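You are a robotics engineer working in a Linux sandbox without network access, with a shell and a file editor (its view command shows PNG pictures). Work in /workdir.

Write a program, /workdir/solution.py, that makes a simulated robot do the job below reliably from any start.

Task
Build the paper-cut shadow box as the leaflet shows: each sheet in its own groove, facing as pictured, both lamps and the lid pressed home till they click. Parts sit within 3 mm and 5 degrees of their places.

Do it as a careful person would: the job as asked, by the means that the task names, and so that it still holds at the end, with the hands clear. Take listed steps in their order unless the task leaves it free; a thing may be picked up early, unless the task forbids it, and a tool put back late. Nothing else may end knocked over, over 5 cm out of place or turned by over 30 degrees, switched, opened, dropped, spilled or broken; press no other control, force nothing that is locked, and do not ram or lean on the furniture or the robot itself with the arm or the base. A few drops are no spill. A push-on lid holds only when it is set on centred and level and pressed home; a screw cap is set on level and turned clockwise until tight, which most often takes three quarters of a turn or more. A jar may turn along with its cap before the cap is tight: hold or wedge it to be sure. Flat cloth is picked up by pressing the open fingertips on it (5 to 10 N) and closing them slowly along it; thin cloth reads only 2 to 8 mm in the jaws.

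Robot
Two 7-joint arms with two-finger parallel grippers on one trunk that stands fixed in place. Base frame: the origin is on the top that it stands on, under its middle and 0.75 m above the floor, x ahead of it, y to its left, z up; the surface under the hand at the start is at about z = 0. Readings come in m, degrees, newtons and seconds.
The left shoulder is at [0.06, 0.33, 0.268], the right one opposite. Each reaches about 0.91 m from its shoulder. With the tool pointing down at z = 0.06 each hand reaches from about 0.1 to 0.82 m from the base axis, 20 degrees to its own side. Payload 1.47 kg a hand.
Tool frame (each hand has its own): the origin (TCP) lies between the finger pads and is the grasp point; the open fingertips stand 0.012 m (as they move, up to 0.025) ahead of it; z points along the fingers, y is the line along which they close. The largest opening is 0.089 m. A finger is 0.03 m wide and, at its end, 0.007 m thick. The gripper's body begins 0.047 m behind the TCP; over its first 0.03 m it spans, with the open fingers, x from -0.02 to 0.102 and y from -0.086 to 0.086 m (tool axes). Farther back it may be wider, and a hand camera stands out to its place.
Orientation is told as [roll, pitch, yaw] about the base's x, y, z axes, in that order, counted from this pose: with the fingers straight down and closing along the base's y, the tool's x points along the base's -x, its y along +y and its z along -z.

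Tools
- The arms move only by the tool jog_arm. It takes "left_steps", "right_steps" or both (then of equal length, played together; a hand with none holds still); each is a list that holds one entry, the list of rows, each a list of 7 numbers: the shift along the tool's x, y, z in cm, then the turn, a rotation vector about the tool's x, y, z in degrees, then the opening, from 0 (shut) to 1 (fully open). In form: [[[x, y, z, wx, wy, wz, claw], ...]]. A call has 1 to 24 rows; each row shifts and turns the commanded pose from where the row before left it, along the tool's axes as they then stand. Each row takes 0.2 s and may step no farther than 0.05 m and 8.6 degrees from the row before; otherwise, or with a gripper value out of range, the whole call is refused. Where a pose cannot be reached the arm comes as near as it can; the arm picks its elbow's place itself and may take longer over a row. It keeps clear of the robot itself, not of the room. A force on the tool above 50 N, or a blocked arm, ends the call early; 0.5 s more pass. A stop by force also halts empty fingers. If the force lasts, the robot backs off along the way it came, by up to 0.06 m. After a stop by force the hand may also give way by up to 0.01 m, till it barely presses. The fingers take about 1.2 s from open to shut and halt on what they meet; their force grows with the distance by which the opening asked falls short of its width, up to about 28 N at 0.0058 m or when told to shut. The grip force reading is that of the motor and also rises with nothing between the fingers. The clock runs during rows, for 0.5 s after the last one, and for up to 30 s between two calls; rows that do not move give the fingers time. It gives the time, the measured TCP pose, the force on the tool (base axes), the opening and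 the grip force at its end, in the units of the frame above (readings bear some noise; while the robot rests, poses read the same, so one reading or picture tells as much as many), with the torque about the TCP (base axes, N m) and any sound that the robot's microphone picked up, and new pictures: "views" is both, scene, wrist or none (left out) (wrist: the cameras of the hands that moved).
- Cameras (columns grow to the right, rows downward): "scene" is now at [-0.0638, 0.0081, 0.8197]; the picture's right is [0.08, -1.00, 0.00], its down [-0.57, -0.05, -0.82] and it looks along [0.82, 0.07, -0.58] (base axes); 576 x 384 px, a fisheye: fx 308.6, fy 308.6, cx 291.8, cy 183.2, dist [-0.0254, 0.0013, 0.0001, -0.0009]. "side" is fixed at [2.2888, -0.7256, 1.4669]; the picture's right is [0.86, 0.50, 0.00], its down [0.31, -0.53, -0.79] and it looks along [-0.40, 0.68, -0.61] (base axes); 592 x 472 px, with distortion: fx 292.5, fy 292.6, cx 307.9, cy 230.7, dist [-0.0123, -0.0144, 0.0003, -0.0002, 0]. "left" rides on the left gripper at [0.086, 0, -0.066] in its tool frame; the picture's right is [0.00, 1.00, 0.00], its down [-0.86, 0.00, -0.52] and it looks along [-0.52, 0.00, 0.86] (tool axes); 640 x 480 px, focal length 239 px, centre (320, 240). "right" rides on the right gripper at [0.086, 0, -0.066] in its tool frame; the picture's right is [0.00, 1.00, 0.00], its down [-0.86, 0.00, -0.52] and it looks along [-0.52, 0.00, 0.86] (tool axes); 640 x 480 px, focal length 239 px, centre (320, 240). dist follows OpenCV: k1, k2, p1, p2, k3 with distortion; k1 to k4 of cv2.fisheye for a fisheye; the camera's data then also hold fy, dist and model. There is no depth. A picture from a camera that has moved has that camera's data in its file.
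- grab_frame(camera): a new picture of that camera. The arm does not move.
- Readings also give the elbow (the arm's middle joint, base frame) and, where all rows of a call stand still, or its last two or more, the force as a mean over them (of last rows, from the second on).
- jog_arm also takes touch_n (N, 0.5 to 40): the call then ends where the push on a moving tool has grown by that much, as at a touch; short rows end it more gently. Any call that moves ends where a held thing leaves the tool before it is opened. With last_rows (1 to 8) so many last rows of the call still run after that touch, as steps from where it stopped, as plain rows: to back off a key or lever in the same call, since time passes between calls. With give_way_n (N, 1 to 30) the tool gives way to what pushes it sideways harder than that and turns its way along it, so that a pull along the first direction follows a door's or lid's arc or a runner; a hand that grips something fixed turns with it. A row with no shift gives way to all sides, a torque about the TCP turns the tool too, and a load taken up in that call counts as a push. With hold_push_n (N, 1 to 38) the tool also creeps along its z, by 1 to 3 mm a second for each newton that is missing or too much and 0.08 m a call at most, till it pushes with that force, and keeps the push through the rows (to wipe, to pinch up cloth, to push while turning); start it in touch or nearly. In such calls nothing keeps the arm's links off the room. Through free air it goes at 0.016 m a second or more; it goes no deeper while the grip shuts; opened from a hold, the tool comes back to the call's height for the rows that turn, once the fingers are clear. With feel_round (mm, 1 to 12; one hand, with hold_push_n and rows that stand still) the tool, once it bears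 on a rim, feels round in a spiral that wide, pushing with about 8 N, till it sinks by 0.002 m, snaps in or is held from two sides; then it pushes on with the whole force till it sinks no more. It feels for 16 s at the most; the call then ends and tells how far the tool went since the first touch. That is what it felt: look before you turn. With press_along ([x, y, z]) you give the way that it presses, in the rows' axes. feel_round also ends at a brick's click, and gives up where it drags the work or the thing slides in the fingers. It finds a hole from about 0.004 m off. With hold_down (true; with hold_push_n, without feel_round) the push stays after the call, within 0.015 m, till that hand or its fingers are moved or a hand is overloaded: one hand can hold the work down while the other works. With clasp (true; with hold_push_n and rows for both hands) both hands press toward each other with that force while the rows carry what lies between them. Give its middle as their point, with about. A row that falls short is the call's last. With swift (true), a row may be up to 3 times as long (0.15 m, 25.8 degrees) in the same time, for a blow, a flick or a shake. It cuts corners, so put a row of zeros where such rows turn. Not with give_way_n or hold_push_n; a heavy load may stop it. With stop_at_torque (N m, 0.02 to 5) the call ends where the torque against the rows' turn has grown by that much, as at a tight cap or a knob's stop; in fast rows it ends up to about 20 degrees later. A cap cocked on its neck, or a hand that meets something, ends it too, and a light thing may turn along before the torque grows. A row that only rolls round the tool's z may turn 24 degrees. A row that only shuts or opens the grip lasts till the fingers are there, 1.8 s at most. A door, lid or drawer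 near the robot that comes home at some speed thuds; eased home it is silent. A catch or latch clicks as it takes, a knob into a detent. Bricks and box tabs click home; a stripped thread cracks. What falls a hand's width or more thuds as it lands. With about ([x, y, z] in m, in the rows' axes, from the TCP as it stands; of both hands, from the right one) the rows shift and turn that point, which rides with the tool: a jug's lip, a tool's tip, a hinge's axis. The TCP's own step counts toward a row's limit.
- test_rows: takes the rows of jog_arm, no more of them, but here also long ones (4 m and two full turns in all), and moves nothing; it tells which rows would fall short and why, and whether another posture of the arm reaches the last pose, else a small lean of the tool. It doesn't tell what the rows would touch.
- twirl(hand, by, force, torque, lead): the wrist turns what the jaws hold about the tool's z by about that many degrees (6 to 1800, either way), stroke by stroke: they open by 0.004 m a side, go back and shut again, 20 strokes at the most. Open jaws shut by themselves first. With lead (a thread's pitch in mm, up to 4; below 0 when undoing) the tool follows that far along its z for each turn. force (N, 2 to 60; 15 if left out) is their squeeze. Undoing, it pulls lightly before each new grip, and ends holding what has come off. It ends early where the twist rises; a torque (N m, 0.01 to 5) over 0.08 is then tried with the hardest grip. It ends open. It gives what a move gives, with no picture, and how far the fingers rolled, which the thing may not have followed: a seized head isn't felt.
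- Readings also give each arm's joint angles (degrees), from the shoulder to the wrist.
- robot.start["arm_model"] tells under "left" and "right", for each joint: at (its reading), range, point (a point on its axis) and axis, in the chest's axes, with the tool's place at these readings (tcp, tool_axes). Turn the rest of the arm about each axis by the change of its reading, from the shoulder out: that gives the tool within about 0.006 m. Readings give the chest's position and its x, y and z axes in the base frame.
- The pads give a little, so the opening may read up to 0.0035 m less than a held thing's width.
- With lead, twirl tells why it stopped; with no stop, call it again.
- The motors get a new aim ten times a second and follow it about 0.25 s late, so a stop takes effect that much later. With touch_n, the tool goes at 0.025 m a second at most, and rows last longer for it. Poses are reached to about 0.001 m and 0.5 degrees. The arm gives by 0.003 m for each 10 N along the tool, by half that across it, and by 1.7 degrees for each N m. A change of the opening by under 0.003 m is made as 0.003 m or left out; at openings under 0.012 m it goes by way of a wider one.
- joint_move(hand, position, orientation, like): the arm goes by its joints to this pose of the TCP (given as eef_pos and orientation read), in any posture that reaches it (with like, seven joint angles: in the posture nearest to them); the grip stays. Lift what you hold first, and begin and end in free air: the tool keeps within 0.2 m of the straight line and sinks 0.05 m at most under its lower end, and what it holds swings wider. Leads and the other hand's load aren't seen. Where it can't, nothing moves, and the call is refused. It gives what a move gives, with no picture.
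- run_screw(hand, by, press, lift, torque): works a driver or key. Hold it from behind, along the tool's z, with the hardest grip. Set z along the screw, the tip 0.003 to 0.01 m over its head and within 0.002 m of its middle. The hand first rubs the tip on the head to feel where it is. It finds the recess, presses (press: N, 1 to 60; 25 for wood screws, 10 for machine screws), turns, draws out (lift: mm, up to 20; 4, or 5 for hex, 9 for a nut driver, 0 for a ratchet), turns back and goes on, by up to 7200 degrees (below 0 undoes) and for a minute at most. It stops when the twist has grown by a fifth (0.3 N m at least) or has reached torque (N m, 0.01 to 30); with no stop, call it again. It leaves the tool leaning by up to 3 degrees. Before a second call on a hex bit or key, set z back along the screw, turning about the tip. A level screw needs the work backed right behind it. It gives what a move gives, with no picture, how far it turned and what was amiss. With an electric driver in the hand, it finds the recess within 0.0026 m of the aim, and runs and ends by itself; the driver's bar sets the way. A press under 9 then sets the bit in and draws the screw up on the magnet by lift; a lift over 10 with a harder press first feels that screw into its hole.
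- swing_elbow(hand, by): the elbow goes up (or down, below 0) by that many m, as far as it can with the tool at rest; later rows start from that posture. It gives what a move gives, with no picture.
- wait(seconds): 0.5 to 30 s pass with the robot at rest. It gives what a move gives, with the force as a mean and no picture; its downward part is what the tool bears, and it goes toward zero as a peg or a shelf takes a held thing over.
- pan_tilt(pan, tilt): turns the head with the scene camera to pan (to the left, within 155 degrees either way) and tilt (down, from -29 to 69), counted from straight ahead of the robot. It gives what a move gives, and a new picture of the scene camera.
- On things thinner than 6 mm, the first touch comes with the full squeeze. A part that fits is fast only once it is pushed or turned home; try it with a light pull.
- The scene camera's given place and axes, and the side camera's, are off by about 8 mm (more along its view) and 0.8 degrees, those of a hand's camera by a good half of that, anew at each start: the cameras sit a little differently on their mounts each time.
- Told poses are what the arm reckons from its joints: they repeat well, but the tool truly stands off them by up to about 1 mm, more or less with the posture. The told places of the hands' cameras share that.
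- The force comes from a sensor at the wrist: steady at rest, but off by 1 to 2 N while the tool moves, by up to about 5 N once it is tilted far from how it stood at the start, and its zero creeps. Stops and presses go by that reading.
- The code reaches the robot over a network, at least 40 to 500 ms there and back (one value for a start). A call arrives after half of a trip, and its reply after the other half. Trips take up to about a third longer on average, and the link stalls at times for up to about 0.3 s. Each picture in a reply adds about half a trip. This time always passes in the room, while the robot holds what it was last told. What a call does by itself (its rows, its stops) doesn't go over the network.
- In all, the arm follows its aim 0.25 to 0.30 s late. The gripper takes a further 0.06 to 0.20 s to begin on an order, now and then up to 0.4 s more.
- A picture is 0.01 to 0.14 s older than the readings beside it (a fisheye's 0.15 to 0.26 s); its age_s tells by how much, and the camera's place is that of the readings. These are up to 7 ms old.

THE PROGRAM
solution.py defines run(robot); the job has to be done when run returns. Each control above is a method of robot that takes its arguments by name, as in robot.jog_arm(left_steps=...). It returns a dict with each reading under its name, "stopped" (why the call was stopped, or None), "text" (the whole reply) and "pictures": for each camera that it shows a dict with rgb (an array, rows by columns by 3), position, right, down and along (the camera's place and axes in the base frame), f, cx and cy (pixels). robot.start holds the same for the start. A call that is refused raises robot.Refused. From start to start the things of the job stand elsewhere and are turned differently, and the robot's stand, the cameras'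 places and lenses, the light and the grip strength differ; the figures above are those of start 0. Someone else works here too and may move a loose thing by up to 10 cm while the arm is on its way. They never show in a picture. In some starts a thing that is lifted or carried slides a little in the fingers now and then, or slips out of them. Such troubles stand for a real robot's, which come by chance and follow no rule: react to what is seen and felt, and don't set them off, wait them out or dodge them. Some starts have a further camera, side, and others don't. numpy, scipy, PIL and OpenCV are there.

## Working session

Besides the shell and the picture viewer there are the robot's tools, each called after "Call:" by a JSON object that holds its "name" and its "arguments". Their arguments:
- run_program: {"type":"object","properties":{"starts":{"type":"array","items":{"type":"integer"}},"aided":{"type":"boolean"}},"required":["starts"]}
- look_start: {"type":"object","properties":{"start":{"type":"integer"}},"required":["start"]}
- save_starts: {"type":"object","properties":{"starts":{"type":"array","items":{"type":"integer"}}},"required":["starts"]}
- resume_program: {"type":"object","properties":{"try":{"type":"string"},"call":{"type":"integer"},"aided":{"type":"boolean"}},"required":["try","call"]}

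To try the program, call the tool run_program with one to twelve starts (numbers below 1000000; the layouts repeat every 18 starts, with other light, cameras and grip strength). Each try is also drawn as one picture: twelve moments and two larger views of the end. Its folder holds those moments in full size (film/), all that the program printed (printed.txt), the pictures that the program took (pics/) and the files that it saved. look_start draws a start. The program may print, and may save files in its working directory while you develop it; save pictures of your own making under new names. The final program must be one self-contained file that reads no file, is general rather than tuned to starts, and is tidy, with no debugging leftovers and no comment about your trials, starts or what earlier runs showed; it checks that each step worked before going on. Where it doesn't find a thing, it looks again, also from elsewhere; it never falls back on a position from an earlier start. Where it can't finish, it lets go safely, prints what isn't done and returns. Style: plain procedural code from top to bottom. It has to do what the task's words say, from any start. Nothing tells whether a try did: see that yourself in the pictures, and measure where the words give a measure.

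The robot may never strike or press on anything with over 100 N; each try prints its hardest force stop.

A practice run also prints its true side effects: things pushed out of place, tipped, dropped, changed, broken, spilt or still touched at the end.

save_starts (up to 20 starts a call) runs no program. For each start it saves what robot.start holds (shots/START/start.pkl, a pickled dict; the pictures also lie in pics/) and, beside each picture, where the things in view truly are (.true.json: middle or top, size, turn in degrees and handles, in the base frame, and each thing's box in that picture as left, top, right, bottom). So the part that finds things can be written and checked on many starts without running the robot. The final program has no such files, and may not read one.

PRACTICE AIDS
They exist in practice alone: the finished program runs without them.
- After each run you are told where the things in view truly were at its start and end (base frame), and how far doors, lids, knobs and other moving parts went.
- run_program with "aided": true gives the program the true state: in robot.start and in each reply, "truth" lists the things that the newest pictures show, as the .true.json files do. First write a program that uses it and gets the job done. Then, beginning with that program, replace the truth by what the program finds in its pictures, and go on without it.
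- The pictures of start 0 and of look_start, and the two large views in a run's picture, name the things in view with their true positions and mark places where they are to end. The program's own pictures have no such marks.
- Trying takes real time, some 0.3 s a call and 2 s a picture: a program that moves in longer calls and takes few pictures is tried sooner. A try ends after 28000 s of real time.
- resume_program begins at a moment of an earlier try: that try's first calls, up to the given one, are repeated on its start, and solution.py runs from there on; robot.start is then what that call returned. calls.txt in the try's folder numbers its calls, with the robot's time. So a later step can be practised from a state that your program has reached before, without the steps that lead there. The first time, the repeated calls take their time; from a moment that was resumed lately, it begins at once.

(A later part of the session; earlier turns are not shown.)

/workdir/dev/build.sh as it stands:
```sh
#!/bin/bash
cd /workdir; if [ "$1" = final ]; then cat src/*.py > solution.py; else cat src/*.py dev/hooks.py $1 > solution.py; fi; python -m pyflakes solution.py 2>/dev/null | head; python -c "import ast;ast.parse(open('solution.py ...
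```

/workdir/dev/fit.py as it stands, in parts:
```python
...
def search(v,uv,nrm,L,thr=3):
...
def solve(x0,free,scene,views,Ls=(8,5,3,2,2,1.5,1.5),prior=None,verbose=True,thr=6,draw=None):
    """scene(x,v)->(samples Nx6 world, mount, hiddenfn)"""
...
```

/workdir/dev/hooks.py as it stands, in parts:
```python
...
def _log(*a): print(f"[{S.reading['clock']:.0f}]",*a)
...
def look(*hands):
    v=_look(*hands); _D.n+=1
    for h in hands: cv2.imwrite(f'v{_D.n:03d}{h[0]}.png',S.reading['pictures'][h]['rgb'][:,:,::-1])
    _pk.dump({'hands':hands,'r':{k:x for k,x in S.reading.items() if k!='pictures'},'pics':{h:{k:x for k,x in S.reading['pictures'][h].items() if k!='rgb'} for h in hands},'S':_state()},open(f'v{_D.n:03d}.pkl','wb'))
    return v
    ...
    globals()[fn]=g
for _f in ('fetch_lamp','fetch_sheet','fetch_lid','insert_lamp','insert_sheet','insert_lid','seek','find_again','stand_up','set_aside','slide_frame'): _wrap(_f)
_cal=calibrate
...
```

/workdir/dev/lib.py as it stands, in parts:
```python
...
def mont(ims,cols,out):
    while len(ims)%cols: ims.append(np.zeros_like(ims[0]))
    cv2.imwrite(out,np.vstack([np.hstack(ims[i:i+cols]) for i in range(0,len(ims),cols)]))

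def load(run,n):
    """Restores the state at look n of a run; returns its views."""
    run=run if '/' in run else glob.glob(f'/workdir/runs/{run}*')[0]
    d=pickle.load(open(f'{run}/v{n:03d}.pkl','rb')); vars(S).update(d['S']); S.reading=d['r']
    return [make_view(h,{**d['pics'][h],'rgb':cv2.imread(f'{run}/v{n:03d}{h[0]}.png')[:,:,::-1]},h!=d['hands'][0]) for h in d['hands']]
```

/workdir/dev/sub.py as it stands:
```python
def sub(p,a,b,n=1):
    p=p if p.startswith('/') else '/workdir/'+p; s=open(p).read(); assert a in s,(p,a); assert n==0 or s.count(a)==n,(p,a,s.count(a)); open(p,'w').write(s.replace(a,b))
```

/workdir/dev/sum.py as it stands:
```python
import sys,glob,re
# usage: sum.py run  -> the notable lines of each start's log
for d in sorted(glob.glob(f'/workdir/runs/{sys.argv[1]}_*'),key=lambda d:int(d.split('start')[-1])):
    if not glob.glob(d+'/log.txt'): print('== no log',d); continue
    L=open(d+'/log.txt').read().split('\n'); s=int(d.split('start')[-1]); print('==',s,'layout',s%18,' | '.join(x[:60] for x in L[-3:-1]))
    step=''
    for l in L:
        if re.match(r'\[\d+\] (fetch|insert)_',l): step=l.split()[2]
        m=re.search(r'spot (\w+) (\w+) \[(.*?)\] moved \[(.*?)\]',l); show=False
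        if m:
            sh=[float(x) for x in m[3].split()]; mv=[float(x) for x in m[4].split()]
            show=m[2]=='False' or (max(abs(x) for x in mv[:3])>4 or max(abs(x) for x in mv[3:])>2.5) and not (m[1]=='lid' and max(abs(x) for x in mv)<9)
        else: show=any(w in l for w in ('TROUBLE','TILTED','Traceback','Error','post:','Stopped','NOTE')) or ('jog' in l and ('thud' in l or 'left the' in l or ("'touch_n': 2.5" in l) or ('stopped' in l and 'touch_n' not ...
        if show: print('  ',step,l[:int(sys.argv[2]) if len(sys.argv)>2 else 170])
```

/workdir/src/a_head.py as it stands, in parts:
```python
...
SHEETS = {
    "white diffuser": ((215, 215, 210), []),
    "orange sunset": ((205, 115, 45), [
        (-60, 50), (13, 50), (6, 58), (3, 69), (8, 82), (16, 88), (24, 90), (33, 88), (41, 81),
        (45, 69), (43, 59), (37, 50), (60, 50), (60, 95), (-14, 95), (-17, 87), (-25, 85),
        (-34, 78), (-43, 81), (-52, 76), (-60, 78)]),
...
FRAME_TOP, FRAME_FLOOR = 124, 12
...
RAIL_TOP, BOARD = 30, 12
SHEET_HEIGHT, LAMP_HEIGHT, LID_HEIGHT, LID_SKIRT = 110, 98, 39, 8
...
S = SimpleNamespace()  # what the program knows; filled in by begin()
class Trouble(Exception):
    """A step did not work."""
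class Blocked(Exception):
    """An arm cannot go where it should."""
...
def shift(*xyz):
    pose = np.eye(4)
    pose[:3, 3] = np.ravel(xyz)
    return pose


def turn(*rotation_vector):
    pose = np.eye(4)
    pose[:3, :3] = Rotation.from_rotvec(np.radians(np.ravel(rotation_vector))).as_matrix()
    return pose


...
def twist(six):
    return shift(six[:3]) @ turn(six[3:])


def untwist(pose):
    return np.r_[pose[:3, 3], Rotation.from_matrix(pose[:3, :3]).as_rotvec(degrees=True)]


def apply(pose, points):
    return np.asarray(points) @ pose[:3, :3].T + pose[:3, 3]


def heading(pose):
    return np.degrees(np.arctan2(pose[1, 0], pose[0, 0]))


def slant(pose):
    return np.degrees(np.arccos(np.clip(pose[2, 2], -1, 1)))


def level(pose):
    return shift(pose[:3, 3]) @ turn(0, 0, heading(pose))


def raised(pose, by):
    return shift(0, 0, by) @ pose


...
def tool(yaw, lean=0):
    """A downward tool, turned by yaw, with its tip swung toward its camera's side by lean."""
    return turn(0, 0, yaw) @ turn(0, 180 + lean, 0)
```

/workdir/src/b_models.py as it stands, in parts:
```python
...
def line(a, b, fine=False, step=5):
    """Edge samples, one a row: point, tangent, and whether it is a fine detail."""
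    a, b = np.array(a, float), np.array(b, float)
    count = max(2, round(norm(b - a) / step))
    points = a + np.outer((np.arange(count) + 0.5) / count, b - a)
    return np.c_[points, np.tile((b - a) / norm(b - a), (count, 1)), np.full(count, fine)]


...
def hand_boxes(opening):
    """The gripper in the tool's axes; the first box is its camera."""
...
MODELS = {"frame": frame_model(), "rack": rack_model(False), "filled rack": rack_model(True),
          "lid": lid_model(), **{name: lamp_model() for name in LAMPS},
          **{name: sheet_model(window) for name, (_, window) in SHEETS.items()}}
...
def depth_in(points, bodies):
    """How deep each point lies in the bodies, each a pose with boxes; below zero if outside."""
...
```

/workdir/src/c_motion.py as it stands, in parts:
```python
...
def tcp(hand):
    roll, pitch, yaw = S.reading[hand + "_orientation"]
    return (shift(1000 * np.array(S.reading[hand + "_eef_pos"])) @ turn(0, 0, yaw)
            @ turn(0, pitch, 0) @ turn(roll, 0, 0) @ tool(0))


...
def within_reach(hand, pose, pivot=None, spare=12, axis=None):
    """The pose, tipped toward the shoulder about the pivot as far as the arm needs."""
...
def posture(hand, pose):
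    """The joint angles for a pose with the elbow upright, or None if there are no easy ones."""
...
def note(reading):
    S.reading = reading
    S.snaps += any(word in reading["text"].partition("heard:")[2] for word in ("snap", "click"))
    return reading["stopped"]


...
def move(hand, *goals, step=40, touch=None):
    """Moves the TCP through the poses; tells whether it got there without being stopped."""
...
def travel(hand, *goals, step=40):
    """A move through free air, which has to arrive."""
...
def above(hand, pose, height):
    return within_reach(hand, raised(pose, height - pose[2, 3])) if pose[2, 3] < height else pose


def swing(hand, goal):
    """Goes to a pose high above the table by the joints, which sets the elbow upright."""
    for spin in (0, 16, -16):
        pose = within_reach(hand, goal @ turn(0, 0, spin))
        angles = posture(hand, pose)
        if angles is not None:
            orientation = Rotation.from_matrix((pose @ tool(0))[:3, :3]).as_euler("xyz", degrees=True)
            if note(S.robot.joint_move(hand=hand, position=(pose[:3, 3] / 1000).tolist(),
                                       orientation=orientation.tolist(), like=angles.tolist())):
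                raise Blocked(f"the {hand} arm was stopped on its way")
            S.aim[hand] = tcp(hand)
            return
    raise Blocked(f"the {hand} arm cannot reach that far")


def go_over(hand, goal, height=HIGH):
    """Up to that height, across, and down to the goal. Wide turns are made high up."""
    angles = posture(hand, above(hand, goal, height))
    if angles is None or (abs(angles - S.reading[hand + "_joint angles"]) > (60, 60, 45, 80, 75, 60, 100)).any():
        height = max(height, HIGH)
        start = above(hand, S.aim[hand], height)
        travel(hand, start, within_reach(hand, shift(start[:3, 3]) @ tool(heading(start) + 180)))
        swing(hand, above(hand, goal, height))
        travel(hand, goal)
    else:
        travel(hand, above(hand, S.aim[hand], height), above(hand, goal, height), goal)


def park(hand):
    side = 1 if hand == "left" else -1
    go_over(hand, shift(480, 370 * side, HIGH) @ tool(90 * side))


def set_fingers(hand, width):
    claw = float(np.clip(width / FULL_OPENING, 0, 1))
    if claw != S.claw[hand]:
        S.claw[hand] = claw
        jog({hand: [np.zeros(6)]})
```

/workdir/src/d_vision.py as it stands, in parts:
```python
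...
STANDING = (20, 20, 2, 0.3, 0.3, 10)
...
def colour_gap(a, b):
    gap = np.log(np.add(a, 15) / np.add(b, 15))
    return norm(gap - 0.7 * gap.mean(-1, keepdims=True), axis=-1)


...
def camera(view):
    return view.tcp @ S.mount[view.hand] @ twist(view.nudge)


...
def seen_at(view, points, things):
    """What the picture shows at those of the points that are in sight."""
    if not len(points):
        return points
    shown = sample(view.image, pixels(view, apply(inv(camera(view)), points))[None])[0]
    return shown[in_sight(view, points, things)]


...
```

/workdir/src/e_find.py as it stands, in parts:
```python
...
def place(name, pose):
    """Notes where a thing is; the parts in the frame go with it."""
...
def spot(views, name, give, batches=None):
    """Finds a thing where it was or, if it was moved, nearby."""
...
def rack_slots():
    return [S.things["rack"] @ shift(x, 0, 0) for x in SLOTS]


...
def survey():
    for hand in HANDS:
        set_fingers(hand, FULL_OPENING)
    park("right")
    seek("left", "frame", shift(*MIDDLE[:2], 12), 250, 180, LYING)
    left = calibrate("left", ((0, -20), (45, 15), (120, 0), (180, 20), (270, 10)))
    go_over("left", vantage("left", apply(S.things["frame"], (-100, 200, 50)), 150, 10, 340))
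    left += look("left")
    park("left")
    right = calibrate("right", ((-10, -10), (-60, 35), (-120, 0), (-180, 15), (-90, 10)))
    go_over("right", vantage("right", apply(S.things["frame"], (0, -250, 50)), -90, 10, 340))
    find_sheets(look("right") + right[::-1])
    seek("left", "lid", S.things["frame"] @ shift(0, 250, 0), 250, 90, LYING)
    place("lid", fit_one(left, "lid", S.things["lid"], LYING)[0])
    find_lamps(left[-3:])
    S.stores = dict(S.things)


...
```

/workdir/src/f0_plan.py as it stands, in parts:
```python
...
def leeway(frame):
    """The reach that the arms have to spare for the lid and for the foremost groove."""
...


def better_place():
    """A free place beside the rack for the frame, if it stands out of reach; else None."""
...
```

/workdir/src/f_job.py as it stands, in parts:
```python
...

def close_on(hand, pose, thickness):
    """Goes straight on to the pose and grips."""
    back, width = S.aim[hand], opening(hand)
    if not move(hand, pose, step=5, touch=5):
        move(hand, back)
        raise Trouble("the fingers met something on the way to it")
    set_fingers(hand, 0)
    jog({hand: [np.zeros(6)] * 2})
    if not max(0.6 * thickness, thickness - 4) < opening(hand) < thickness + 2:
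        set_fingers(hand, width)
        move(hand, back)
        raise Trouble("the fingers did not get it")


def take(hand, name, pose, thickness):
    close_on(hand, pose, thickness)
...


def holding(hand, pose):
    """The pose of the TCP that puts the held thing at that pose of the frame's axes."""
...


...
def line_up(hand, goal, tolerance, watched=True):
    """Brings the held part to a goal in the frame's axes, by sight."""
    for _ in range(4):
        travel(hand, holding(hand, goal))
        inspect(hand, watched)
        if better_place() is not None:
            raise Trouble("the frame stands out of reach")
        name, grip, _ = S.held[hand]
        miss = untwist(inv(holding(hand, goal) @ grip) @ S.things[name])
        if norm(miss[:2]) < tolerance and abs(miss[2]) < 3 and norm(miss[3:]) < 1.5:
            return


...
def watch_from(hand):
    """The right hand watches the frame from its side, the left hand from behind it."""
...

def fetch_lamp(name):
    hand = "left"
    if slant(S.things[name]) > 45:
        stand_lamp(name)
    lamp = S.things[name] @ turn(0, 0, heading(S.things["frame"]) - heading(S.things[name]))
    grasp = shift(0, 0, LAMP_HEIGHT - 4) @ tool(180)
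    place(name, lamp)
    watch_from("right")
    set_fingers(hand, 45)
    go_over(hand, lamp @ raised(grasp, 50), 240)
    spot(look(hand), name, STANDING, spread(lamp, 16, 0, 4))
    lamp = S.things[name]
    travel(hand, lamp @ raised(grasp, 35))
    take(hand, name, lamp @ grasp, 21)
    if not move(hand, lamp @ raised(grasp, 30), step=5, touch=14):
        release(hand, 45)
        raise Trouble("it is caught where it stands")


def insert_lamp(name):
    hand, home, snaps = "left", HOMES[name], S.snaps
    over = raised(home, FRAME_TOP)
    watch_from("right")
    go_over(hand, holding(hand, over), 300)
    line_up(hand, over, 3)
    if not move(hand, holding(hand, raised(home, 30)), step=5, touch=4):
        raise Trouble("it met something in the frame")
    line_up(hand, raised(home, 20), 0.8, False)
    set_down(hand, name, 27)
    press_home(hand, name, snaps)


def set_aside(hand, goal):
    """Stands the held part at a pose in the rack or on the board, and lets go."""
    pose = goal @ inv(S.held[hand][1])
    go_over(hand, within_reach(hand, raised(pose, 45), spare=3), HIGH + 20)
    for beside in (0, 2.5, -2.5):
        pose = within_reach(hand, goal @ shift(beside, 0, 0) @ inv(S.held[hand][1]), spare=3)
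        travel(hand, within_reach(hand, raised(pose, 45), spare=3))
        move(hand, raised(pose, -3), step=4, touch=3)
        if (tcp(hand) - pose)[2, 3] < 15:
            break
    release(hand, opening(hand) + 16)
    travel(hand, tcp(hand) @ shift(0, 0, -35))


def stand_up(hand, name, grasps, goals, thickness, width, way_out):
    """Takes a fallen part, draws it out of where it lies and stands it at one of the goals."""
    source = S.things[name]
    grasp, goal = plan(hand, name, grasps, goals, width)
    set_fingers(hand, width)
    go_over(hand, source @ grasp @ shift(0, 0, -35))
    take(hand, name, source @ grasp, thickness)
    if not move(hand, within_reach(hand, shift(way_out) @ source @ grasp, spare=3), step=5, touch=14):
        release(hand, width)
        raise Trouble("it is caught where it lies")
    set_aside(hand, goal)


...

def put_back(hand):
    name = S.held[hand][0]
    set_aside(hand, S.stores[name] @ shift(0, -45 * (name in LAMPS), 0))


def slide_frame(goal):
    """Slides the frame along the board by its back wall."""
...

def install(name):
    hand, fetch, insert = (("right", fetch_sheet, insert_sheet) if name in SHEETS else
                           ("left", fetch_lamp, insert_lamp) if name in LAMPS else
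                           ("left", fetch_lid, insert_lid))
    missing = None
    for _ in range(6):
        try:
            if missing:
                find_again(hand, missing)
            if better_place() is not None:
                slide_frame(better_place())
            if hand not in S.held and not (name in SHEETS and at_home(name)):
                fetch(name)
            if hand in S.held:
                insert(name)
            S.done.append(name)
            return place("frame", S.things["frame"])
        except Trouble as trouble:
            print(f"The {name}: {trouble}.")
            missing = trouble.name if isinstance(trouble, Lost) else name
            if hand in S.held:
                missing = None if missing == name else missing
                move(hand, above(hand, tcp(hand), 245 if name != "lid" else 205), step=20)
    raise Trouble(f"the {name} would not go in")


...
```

View /workdir/view/a.png

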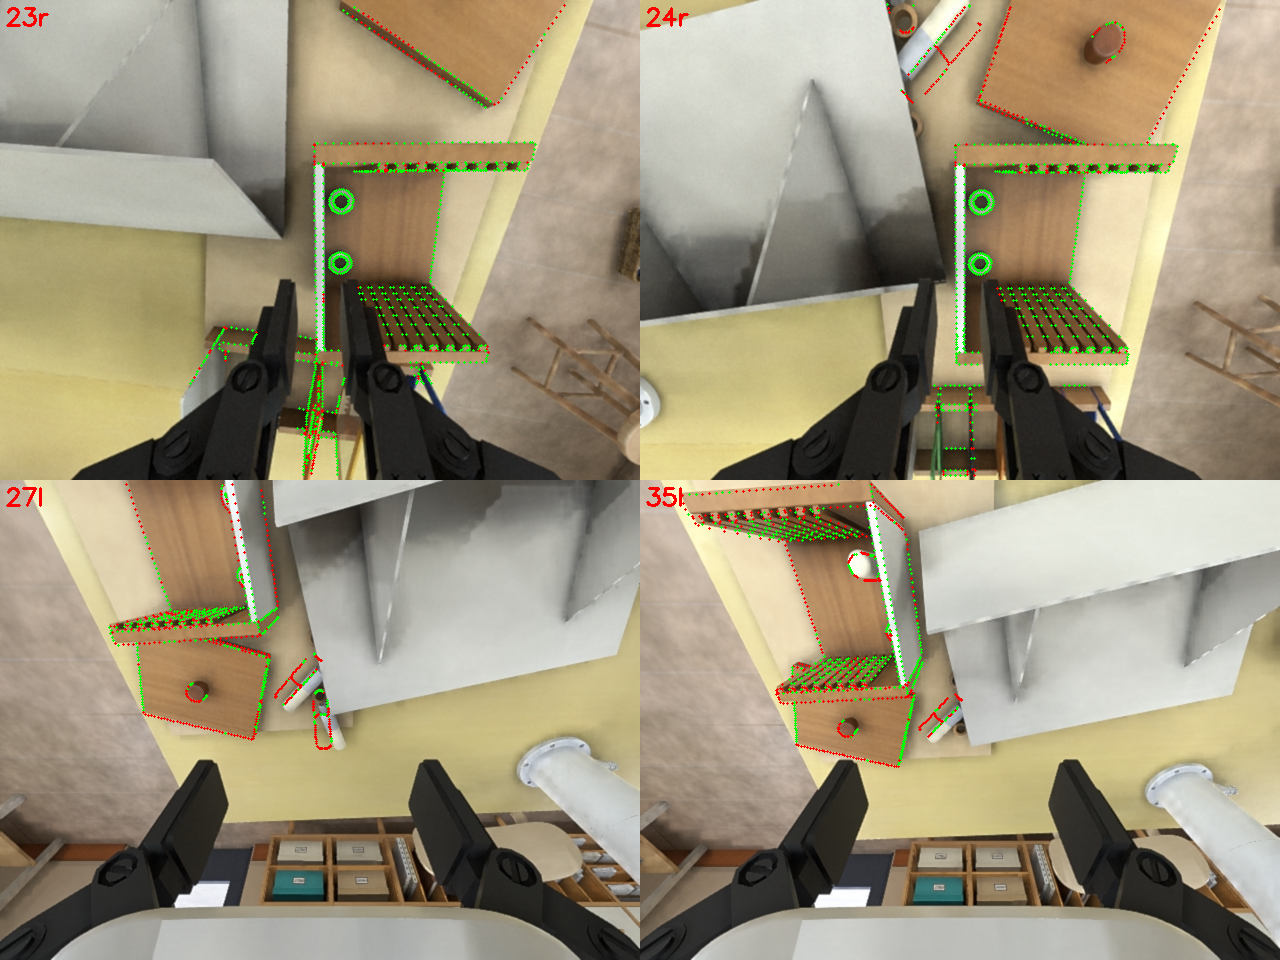

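```bash
cd /workdir/dev; cat > t16.py <<'E'
from lib import *
ims=[]
for n in (4,6,16,17):
    v=load('028_start5',n)[0]; im=np.clip(v.image,0,255).astype('u1')[:,:,::-1].copy()
    for x in range(0,640,50): cv2.line(im,(x,0),(x,6),(0,0,255)); cv2.putText(im,str(x),(x,18),0,.35,(0,0,255))
    for y in range(0,480,50): cv2.line(im,(0,y),(6,y),(0,0,255)); cv2.putText(im,str(y),(8,y+4),0,.35,(0,0,255))
    ims.append(im)
mont(ims,2,'/workdir/view/a.png')
E
python t16.py
```

```text
(no output)
```

View /workdir/view/a.png

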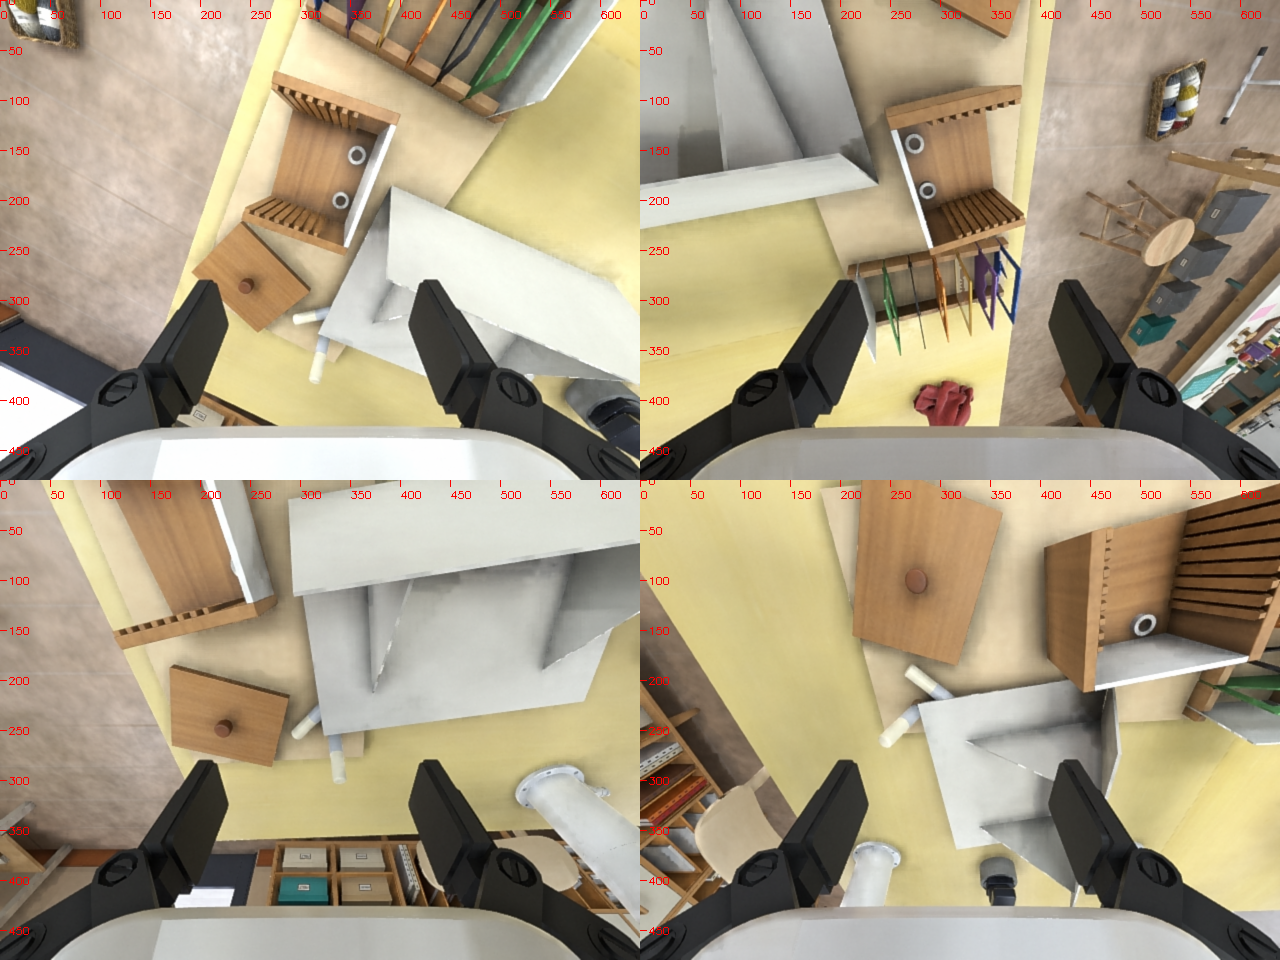

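```bash
cd /workdir/dev; cat > t16.py <<'E'
from lib import *
V={n:load('028_start5',n)[0] for n in (4,6,16,17)}
def tri(obs):
    A=np.zeros((3,3));b=np.zeros(3)
    for n,uv in obs.items():
        c=camera(V[n]); r=c[:3,:3]@np.r_[(np.array(uv)-V[n].centre)/V[n].f,1]; r/=norm(r); P=np.eye(3)-np.outer(r,r); A+=P; b+=P@c[:3,3]
    return np.linalg.solve(A,b)
print('bottom',tri({4:(392,186),6:(238,183)}))
top=tri({4:(386,281),6:(200,153),16:(294,116),17:(480,274)}); print('top',top)
print('left',tri({4:(319,337),16:(325,255),17:(278,224)}))
F0=shift(691,-95,12)@turn(0,0,12); F1=shift(655,-25,12)@turn(0,0,3)
print('top in frame',apply(inv(F1),top))
bot=tri({4:(392,186),6:(238,183)}); edge=np.linspace(bot,top,30)
for lean in (0,15,30,45):
  for y in (0,-20,-40):
    g=shift(-67,y,FRAME_TOP-15)@tool(-90,lean)@shift(0,0,-25)
    print(lean,y,[depth_in(edge,[(F0@twist(untwist(inv(F0)@F1)*t)@g,hand_boxes(o))]).max().round() for t,o in ((0,22),(.5,6),(1,6),(1,22))])
print('frame',depth_in(edge,[(F1,MODELS['frame'].boxes)]).max())
E
python t16.py
```

```text
bottom [ 580.72 -127.28   16.84]
top [565.95 -45.92 193.07]
left [541.78 169.82  45.39]
top in frame [-90.03 -16.23 181.07]
0 0 [np.float64(-23.0), np.float64(-0.0), np.float64(3.0), np.float64(3.0)]
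0 -20 [np.float64(-23.0), np.float64(-14.0), np.float64(16.0), np.float64(16.0)]
0 -40 [np.float64(-23.0), np.float64(-15.0), np.float64(4.0), np.float64(4.0)]
15 0 [np.float64(-27.0), np.float64(-9.0), np.float64(16.0), np.float64(16.0)]
15 -20 [np.float64(-32.0), np.float64(-17.0), np.float64(5.0), np.float64(6.0)]
15 -40 [np.float64(-43.0), np.float64(-22.0), np.float64(-2.0), np.float64(2.0)]
30 0 [np.float64(-28.0), np.float64(-15.0), np.float64(9.0), np.float64(9.0)]
30 -20 [np.float64(-35.0), np.float64(-22.0), np.float64(0.0), np.float64(4.0)]
30 -40 [np.float64(-48.0), np.float64(-25.0), np.float64(-5.0), np.float64(2.0)]
45 0 [np.float64(-28.0), np.float64(-20.0), np.float64(3.0), np.float64(6.0)]
45 -20 [np.float64(-39.0), np.float64(-22.0), np.float64(-3.0), np.float64(3.0)]
45 -40 [np.float64(-53.0), np.float64(-26.0), np.float64(-6.0), np.float64(-0.0)]
frame -10.25095575092098
```

```bash
cd /workdir; python - <<'E'
import sys; sys.path.insert(0,'dev')
from sub import sub
s=open('src/f_job.py').read()
a=s.index('def put_back'); b=s.index('def install')
s=s[:a]+s[b:]
s=s.replace('''def fetch_lamp(name):
    hand = "left"
''','''def bring_near():
    """Slides the frame by its side wall to where both arms reach it, if they do not."""
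    hand, grasp, goal = "right", shift(10, -76.5, FRAME_TOP + 8) @ tool(180, 15), better_place()
    if goal is None:
        return
    park("left")
    set_fingers(hand, 32)
    go_over(hand, raised(S.things["frame"] @ grasp, 70))
    spot(look(hand), "frame", STANDING)
    start = level(S.things["frame"])
    goal = level(raised(goal, (start - goal)[2, 3]))
    travel(hand, raised(start @ grasp, 30))
    close_on(hand, start @ grasp, 17)
    move(hand, goal @ grasp, step=5, touch=14)
    set_fingers(hand, 32)
    place("frame", level(tcp(hand) @ inv(grasp)))
    travel(hand, raised(tcp(hand), 70))
    spot(look(hand), "frame", STANDING)


def fetch_lamp(name):
    hand = "left"
    bring_near()
''')
s=s.replace('''            if better_place() is not None:
                slide_frame(better_place())
''','')
s=s.replace('''        if better_place() is not None:
            raise Trouble("the frame stands out of reach")
''','')
s=s.replace('''    over = raised(home, FRAME_TOP)
    watch_from("right")
    go_over(hand, holding(hand, over), 300)
    line_up(hand, over, 3)
''','''    over = raised(home, FRAME_TOP)
    bring_near()
    watch_from("right")
    go_over(hand, holding(hand, over), 300)
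    line_up(hand, over, 3)
    if better_place() is not None:
        raise Trouble("the frame stands out of reach")
''')
s=s.replace('''            put_back(hand)
''','''            set_aside(hand, S.stores[S.held[hand][0]])
''')
s=s.replace('''    close_on(hand, pose, thickness)
    S.held''','''    close_on(hand, pose, thickness)
    S.stores[name] = S.things[name]
    S.held''')
s=s.replace('''    take(hand, name, source @ grasp, thickness)
''','''    take(hand, name, source @ grasp, thickness)
    S.stores[name] = goal
''')
s=s.replace("move(hand, raised(pose, -3), step=4, touch=3)","move(hand, raised(pose, -BOARD - 4), step=4, touch=3)")
s=s.replace('''    missing = None
    for _ in range(6):''','''    missing = name if slant(S.things[name]) > 45 else None  # what lies may have rolled since
    for _ in range(6):''')
open('src/f_job.py','w').write(s)
sub('src/e_find.py','''    S.stores = dict(S.things)
''','')
s=open('src/c_motion.py').read()
a=s.index('def swing'); b=s.index('def go_over')
s=s[:a]+'''def upright(hand, pose):
    return within_reach(hand, shift(pose[:3, 3]) @ tool(heading(pose) + 180))


def swing(hand, goal):
    """Goes by the joints to a pose high above the table, or nearly so, with the elbow upright."""
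    for pose in [within_reach(hand, end @ turn(0, 0, spin))
                 for end in (goal, upright(hand, goal)) for spin in (0, 16, -16)]:
        angles = posture(hand, pose)
        if angles is None:
            continue
        orientation = Rotation.from_matrix((pose @ tool(0))[:3, :3]).as_euler("xyz", degrees=True)
        try:
            reading = S.robot.joint_move(hand=hand, position=(pose[:3, 3] / 1000).tolist(),
                                         orientation=orientation.tolist(), like=angles.tolist())
        except S.robot.Refused:
            continue
        if note(reading):
            raise Blocked(f"the {hand} arm was stopped on its way")
        S.aim[hand] = tcp(hand)
        return
    raise Blocked(f"the {hand} arm finds no way there")


'''+s[b:]
s=s.replace('''        travel(hand, start, within_reach(hand, shift(start[:3, 3]) @ tool(heading(start) + 180)))
        swing(hand, above(hand, goal, height))
        travel(hand, goal)
    else:
        travel(hand, above(hand, S.aim[hand], height), above(hand, goal, height), goal)
''','''        travel(hand, start, upright(hand, start))
        swing(hand, above(hand, goal, height))
    travel(hand, above(hand, S.aim[hand], height), above(hand, goal, height), goal)
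''')
open('src/c_motion.py','w').write(s)
sub('dev/hooks.py',",'slide_frame')",")")
open('dev/hooks.py','a').write('''
_bn=bring_near
def bring_near():
    if better_place() is not None: _log('NOTE bring_near',round(leeway(S.things['frame'])),untwist(better_place()))
    _bn()
''')
E
dev/build.sh
```

```text
1564 solution.py
```

Call:
{"name": "run_program", "arguments": {"starts": [5,23], "aided": true}}

```text
start 5: the program ran to its end; ended at 601 s after 323 calls; force stops 0; side effects: none; picture: runs/029_start5/film.png
truly, at the start (base frame, m): grooved frame middle [0.691, -0.095, 0.074], turned 102.0 degrees; gold-edged pane middle [0.709, -0.337, 0.067], turned 93.0 degrees; black fir cutout middle [0.619, -0.342, 0.067], turned 93.0 degrees; blue boat cutout middle [0.799, -0.332, 0.067], turned 93.0 degrees; green hill cutout middle [0.574, -0.345, 0.067], turned 93.0 degrees; purple mountain cutout middle [0.754, -0.334, 0.067], turned 93.0 degrees; orange sunset cutout middle [0.664, -0.339, 0.067], turned 93.0 degrees; white diffuser middle [0.529, -0.347, 0.067], turned 93.0 degrees; battery lamp middle [0.56, 0.146, 0.023], turned 138.0 degrees; battery lamp middle [0.521, 0.19, 0.063], turned 91.0 degrees; oak lid middle [0.706, 0.155, 0.031], turned 163.0 degrees; tied bouquet middle [0.187, -0.772, 0.221], turned 90.0 degrees; leaflet middle [0.353, 0.0, 0.039], turned -172.0 degrees; glass jar middle [0.203, -0.765, 0.079], turned 90.0 degrees
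truly, at the end (base frame, m): grooved frame middle [0.654, -0.027, 0.074], turned 93.0 degrees; gold-edged pane middle [0.712, -0.025, 0.079], turned 93.0 degrees; black fir cutout middle [0.699, -0.024, 0.079], turned 93.0 degrees; blue boat cutout middle [0.686, -0.024, 0.079], turned 93.0 degrees; green hill cutout middle [0.673, -0.026, 0.079], turned 93.0 degrees; purple mountain cutout middle [0.66, -0.027, 0.079], turned 93.0 degrees; orange sunset cutout middle [0.648, -0.028, 0.079], turned 93.0 degrees; white diffuser middle [0.635, -0.027, 0.079], turned 93.0 degrees; battery lamp middle [0.612, -0.065, 0.073], turned 90.0 degrees; oak lid middle [0.654, -0.026, 0.148], turned 93.0 degrees; shadow box board middle [0.649, -0.1, 0.021], turned 93.0 degrees; leaflet middle [0.348, 0.001, 0.034], turned -171.0 degrees
The shadow box is built.

start 23: the program ran to its end; ended at 637 s after 325 calls; force stops 0; side effects: none; picture: runs/029_start23/film.png
truly, at the start (base frame, m): grooved frame middle [0.691, -0.095, 0.074], turned 102.0 degrees; gold-edged pane middle [0.709, -0.337, 0.067], turned 93.0 degrees; black fir cutout middle [0.619, -0.342, 0.067], turned 93.0 degrees; blue boat cutout middle [0.799, -0.332, 0.067], turned 93.0 degrees; green hill cutout middle [0.574, -0.345, 0.067], turned 93.0 degrees; purple mountain cutout middle [0.754, -0.334, 0.067], turned 93.0 degrees; orange sunset cutout middle [0.664, -0.34, 0.067], turned 93.0 degrees; white diffuser middle [0.529, -0.347, 0.067], turned 93.0 degrees; battery lamp middle [0.56, 0.146, 0.023], turned 138.0 degrees; battery lamp middle [0.521, 0.19, 0.063], turned 91.0 degrees; oak lid middle [0.706, 0.155, 0.031], turned 163.0 degrees; tied bouquet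 middle [0.187, -0.772, 0.221], turned 90.0 degrees; glass jar middle [0.203, -0.765, 0.079], turned 90.0 degrees; leaflet middle [0.353, 0.0, 0.039], turned -172.0 degrees
truly, at the end (base frame, m): grooved frame middle [0.655, -0.027, 0.074], turned 93.0 degrees; gold-edged pane middle [0.713, -0.024, 0.079], turned 93.0 degrees; black fir cutout middle [0.7, -0.024, 0.079], turned 93.0 degrees; blue boat cutout middle [0.687, -0.025, 0.079], turned 94.0 degrees; green hill cutout middle [0.674, -0.025, 0.079], turned 93.0 degrees; purple mountain cutout middle [0.662, -0.027, 0.079], turned 93.0 degrees; orange sunset cutout middle [0.649, -0.027, 0.079], turned 93.0 degrees; white diffuser middle [0.636, -0.027, 0.079], turned 93.0 degrees; battery lamp middle [0.614, -0.065, 0.073], turned 90.0 degrees; oak lid middle [0.655, -0.026, 0.148], turned 94.0 degrees; shadow box board middle [0.649, -0.1, 0.021], turned 93.0 degrees; leaflet middle [0.349, 0.001, 0.034], turned -172.0 degrees
The shadow box is built.
```

```bash
cd /workdir; python dev/sum.py 029 190; sed -n '/bring_near/,/fetch_sheet white/p' runs/029_start23/log.txt | grep -v swing | cut -c1-170; sed -n '/fetch_lid/,$p' runs/029_start23/log.txt | cut -c1-170
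```

```text
== 5 layout 5 The shadow box is built. | rss 366 cpu 34 el [350, 402] t 601
    [95]   NOTE found first lamp in frame axes [-105.8  295.2    6.7  -15.4   20.4   99.5] v18 None
    [124]   NOTE found second lamp in frame axes [-117.2  234.8   11.8  -27.7   86.7   28.4] v22 None
   first [124] NOTE bring_near -56 [654.3 -24.4  11.4  -0.    0.1   3. ]
   first [186]   swing left NOTE held [  2.  -2.  11. 102.   0.  79.  16.] -> [35. 40.  1. 45. -1. 85. 39.] [-0.  0. -0.  0. -0. -0.] []
   first [243]   NOTE found second lamp in frame axes [-122.7  141.1   12.   -35.9   84.8   35.8] v31 None
   second [243]   NOTE plan slants 45 45 goal [ -53.  516.    1.    0.   -0. -135.]
   second [276]   swing left NOTE held [  17.   20.   -7.   70.    2.   89. -130.] -> [16. 16. -1. 76.  0. 88. 60.] [ 0.  0.  0.  5. 43.  2.] []
== 23 layout 5 The shadow box is built. | rss 367 cpu 37 el [358, 404] t 637
    [96]   NOTE found first lamp in frame axes [-106.8  294.2    7.5  -16.5   18.2   88.5] v18 None
    [127]   NOTE found second lamp in frame axes [-118.8  233.1   12.4  -28.1   87.2   27.8] v22 None
   first [127] NOTE bring_near -55 [654.1 -23.3  12.    0.    0.1   3.1]
   first [193]   swing left NOTE held [  4.  -2.   9. 102.   0.  80.  17.] -> [35. 40.  1. 46. -1. 86. 38.] [-0. -0.  0.  0.  0.  0.] []
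   first [254]   NOTE found second lamp in frame axes [-121.7  140.1   10.8  -35.5   84.5   35.4] v32 None
   second [254]   NOTE plan slants 45 45 goal [ -53.  515.    1.    0.   -0. -135.]
   second [288]   swing left NOTE held [  17.   21.   -7.   70.    2.   89. -130.] -> [18. 16. -4. 76.  1. 88. 59.] [ 0.  0.  0.  4. 43.  2.] []
   second [309]   v33 spot second True [74.] moved [-5.9 -3.4 -1.4 -0.1 -0.  -0. ] 0.1s
   lid [626]   jog l {} [655.1 -23.9 221.4] F [-0.5, 0.3, -0.6] T [-0.01, -0.07, 0.03] op 0.0 ['left hand out of reach, approached as far as the arm can: row 4 (row 4: the arm is stretched; short b
[127] NOTE bring_near -55 [654.1 -23.3  12.    0.    0.1   3.1]
[150]   v23 spot frame True [82.] moved [ 0.1 -0.3  0.4  0.1 -0.  -0. ] 0.0s
[165]   v24 spot frame True [84.] moved [ 0.7  0.4  0.3  0.1 -0.  -0.1] 0.0s
[181]   v25 spot first True [87.] moved [-1.3  0.6 -0.5 -0.1  0.1 -0. ] 0.0s
[188] insert_lamp first lamp
[197]   v26 spot frame True [86. 90. 82.] moved [-0.2 -1.4  0.9  0.   0.1 -0.4] 0.0s
[197]   v26 spot first True [82. 77. 91.] moved [ 0.1 -0.  -0.5 -0.1  0.  -0. ] 0.0s
[197]   rel home [  1.2   0.3 124.1  -0.3   0.3   0.6] frame [653.7 -24.8  12.5   0.1   0.1   2.8]
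[203]   v27 spot frame True [87.] moved [ 0.2  0.1  0.   0.   0.  -0. ] 0.0s
[203]   rel home [ 0.  -0.8 20.5 -0.2 -0.1  0.1] frame [653.9 -24.7  12.6   0.2   0.1   2.8]
[205]   v28 spot frame True [88.] moved [ 0.1 -0.1 -0.1  0.   0.  -0.1] 0.0s
[205]   rel home [ 0.2 -0.5 20.5 -0.1 -0.1  0.2] frame [653.9 -24.8  12.5   0.2   0.1   2.7]
[209]   jog l {'touch_n': 4} [610.2 -63.7 120.3] F [0.0, -0.3, 0.7] T [0.04, 0.02, 0.02] op 20.8 ['stopped in row 1']
[217]   jog l {'touch_n': 3} [612.  -63.7 147. ] F [0.0, -0.2, 0.7] T [0.04, 0.02, 0.02] op 0.0 ['stopped in row 7']
[219]   jog l {'hold_push_n': 12, 'give_way_n': 2} [613.6 -64.3 146.8] F [-1.1, 0.8, 11.7] T [0.05, 0.08, 0.02] op 0.0 []
[221]   jog l {'hold_push_n': 18, 'give_way_n': 2} [615.2 -64.9 146.5] F [-1.0, 0.7, 18.0] T [0.04, 0.11, 0.02] op 0.0 []
[224]   jog l {'hold_push_n': 24, 'give_way_n': 2} [614.1 -65.3 145.5] F [-1.9, 0.7, 23.7] T [0.14, 0.11, 0.03] op 0.0 ['heard: snap']
[226] find_again left second lamp
[254]   NOTE found second lamp in frame axes [-121.7  140.1   10.8  -35.5   84.5   35.4] v32 None
[254] fetch_lamp second lamp
[254] stand_up left second lamp
[254]   NOTE plan slants 45 45 goal [ -53.  515.    1.    0.   -0. -135.]
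[280] set_aside left
[296]   jog l {'touch_n': 3} [595.6 186.3 102.6] F [-0.5, 0.2, 0.4] T [-0.01, 0.01, 0.04] op 20.8 ['stopped in row 1']
[309]   v33 spot second True [74.] moved [-5.9 -3.4 -1.4 -0.1 -0.  -0. ] 0.1s
[317] insert_lamp second lamp
[322]   v34 spot frame True [84. 86. 82.] moved [-0.5 -0.4  0.  -0.   0.   0.3] 0.0s
[322]   v34 spot second True [83. 80. 87.] moved [ 1.1  0.2  2.3 -0.  -0.1  0. ] 0.0s
[322]   rel home [  2.    0.9 127.4   0.2   0.1  -0.3] frame [653.5 -25.2  12.5   0.1   0.1   3. ]
[324]   v35 spot frame True [87. 91. 83.] moved [ 0.  -0.2 -0.2 -0.  -0.  -0.1] 0.0s
[324]   v35 spot second True [80. 78. 83.] moved [-0.7  0.2 -1.3 -0.  -0.3  0. ] 0.0s
[324]   rel home [ -0.1   0.7 124.2   0.2   0.1  -0.3] frame [653.5 -25.3  12.3   0.1   0.1   2.9]
[331]   v36 spot frame True [83.] moved [-0.2 -0.2  0.1 -0.   0.1 -0. ] 0.0s
[331]   rel home [ 0.1  0.6 19.5  0.2 -0.1  0.3] frame [653.4 -25.6  12.4   0.1   0.2   2.9]
[334]   jog l {'touch_n': 4} [605.4   7.9 116.3] F [-0.8, 0.4, 0.5] T [-0.03, -0.09, 0.03] op 20.8 ['stopped in row 1']
[342]   jog l {'touch_n': 3} [608.7   7.6 146.8] F [-0.3, 0.3, 0.4] T [-0.04, -0.03, 0.03] op 0.0 ['stopped in row 6']
[344]   jog l {'hold_push_n': 12, 'give_way_n': 2} [610.2   7.  145.6] F [-2.0, 1.7, 12.3] T [0.01, 0.12, 0.03] op 0.0 ['heard: snap']
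[347] fetch_sheet white diffuser
[580] fetch_lid lid
[595]   swing left False [  36.   24.    2.   69.   -1.   88. -138.] -> [18. 40. -3. 46.  2. 87. 89.] [ 0. -0.  0. -0.  0.  0.] []
[599]   v67 spot lid True [92.] moved [-2.5  1.4 -0.4 -0.5  0.5 -0.4] 0.0s
[602]   v68 spot lid True [89. 86. 92.] moved [ 0.4  0.3  1.2  0.5 -0.1  0. ] 0.0s
[608] insert_lid lid
[613]   v69 spot frame True [93. 89. 96.] moved [-0.7  1.7  0.2 -0.2  0.1  0.1] 0.0s
[613]   v69 spot lid True [96. 92. 99.] moved [ 0.1 -0.4  0.  -0.1  0.   0.1] 0.0s
[613]   rel home [-0.2 -0.9 18.7  0.1 -0.3  0.2] frame [654.5 -25.7  11.8  -0.2   0.3   3.1]
[617]   jog l {'touch_n': 4} [654.2 -26.2 170. ] F [0.5, -1.6, -1.8] T [0.02, -0.03, 0.01] op 25.6 ['stopped in row 1']
[625]   jog l {'touch_n': 3} [656.1 -24.7 192. ] F [-0.7, 0.5, 0.3] T [0.0, -0.03, 0.04] op 0.0 ['heard: snap', 'stopped in row 7']
[626]   jog l {} [655.1 -23.9 221.4] F [-0.5, 0.3, -0.6] T [-0.01, -0.07, 0.03] op 0.0 ['left hand out of reach, approached as far as the arm can: row 4 (row 4: the arm i
[633]   swing left False [28. 41.  5. 46. -3. 82. 37.] -> [ -1. -12.  -4. 112.  -1.  79. -95.] [-1.  1. -0.  0.  0.  0.] []
The shadow box is built.
rss 367 cpu 37 el [358, 404] t 637
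```

View /workdir/runs/029_start23/film.png

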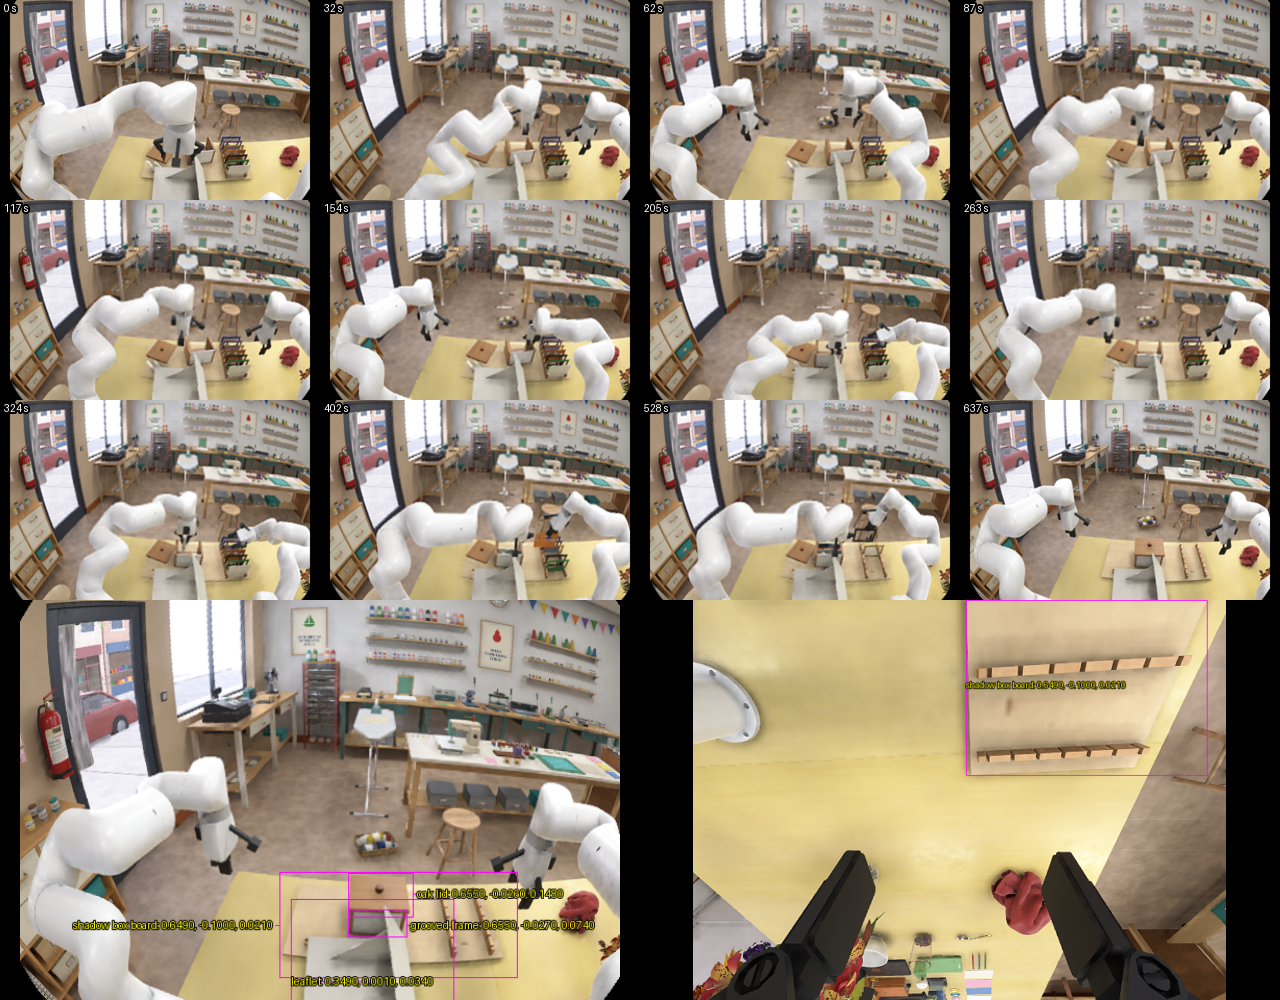

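```bash
cd /workdir; python - <<'E'
import glob,re,collections
c=collections.Counter()
for f in sorted(glob.glob('runs/0*/log.txt')):
    step=''
    for l in open(f):
        m=re.match(r'\[\d+\] (fetch|insert)_(\w+)',l)
        if m: step=m[2]
        if 'heard' in l:
            o=re.search(r"jog \w \{(.*?)\}",l)[1]; c[step,o[:22],re.search(r"heard: ([\w ,]+)",l)[1]]+=1
for k,v in sorted(c.items()): print(k,v)
E
cd dev; cat > t17.py <<'E'
from lib import *
import lib
for run in [d[14:] for d in sorted(glob.glob('/workdir/runs/02[0-9]*'))]:
    fs=glob.glob(f'/workdir/runs/{run}/v*.pkl')
    if len(fs)<16: continue
    ns=[n for n in range(6,20) if os.path.exists(f'/workdir/runs/{run}/v{n:03d}r.png') and not os.path.exists(f'/workdir/runs/{run}/v{n:03d}l.png')][:6]
    views=[load(run,n)[0] for n in ns[::-1]]; load(run,ns[-1]+2)
    if 'rack' not in S.things: continue
    border=[(0,y,SHEET_HEIGHT-5) for y in range(-60,61,5)]
    cols=[np.median(np.vstack([seen_at(v,apply(slot,border),{'frame':S.things['frame']}) for v in views]),0) for slot in rack_slots()]
    g=np.array([[colour_gap(seen,k) for seen in cols] for k,_ in SHEETS.values()]); a=linear_sum_assignment(g)[1]
    m=min((g[i,a[j]]+g[j,a[i]]-g[i,a[i]]-g[j,a[j]],i,j) for i in range(7) for j in range(i))
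    print(run,a,'worst own',g[range(7),a].max().round(2),'margin',round(m[0],2),m[1:])
E
python t17.py
```

```text
('', '', 'snap') 2
('', "'hold_push_n': 12, 'gi", 'snap') 4
('', "'hold_push_n': 18, 'gi", 'snap') 10
('', "'hold_push_n': 24, 'gi", 'snap') 6
('', "'touch_n': 3", 'snap') 2
('lamp', "'hold_push_n': 12, 'gi", 'snap') 14
('lamp', "'hold_push_n': 18, 'gi", 'snap') 31
('lamp', "'hold_push_n': 24, 'gi", 'snap') 37
('lid', '', 'snap') 8
('lid', "'hold_push_n': 18, 'gi", 'snap') 4
('lid', "'touch_n': 3", 'snap') 13
('sheet', '', 'thud') 6
020_start0 [0 3 5 1 6 2 4] worst own 0.45 margin 0.05 (6, 1)
020_start10 [0 3 5 1 6 2 4] worst own 0.41 margin 0.06 (6, 1)
020_start14 [0 3 5 1 6 2 4] worst own 0.39 margin 0.06 (6, 1)
020_start2 [0 3 5 1 6 2 4] worst own 0.42 margin 0.04 (6, 1)
020_start4 [0 3 5 1 6 2 4] worst own 0.46 margin 0.06 (6, 1)
020_start6 [0 3 5 1 6 2 4] worst own 0.47 margin 0.05 (6, 1)
020_start7 [0 3 5 1 6 2 4] worst own 0.46 margin 0.06 (6, 1)
020_start8 [0 3 5 1 6 2 4] worst own 0.46 margin 0.05 (6, 1)
022_start0 [0 3 5 1 6 2 4] worst own 0.48 margin 0.05 (6, 1)
022_start10 [0 3 5 1 6 2 4] worst own 0.41 margin 0.07 (6, 1)
022_start14 [0 3 5 1 6 2 4] worst own 0.39 margin 0.06 (6, 1)
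022_start2 [0 3 5 1 6 2 4] worst own 0.43 margin 0.05 (6, 1)
022_start4 [0 3 5 1 6 2 4] worst own 0.46 margin 0.06 (6, 1)
022_start6 [0 3 5 1 6 2 4] worst own 0.46 margin 0.05 (6, 1)
022_start7 [0 3 5 1 6 2 4] worst own 0.46 margin 0.05 (6, 1)
022_start8 [0 3 5 1 6 2 4] worst own 0.47 margin 0.05 (6, 1)
024_start18 [0 3 5 1 6 2 4] worst own 0.43 margin 0.05 (6, 1)
024_start19 [0 3 5 1 6 2 4] worst own 0.46 margin 0.05 (6, 1)
024_start21 [0 3 5 1 6 2 4] worst own 0.59 margin 0.02 (6, 1)
024_start22 [0 3 5 1 6 2 4] worst own 0.5 margin 0.05 (6, 1)Traceback (most recent call last):
  File "/workdir/dev/t17.py", line 7, in <module>
    views=[load(run,n)[0] for n in ns[::-1]]; load(run,ns[-1]+2)
                                                       ~~^^^^
IndexError: list index out of range
```

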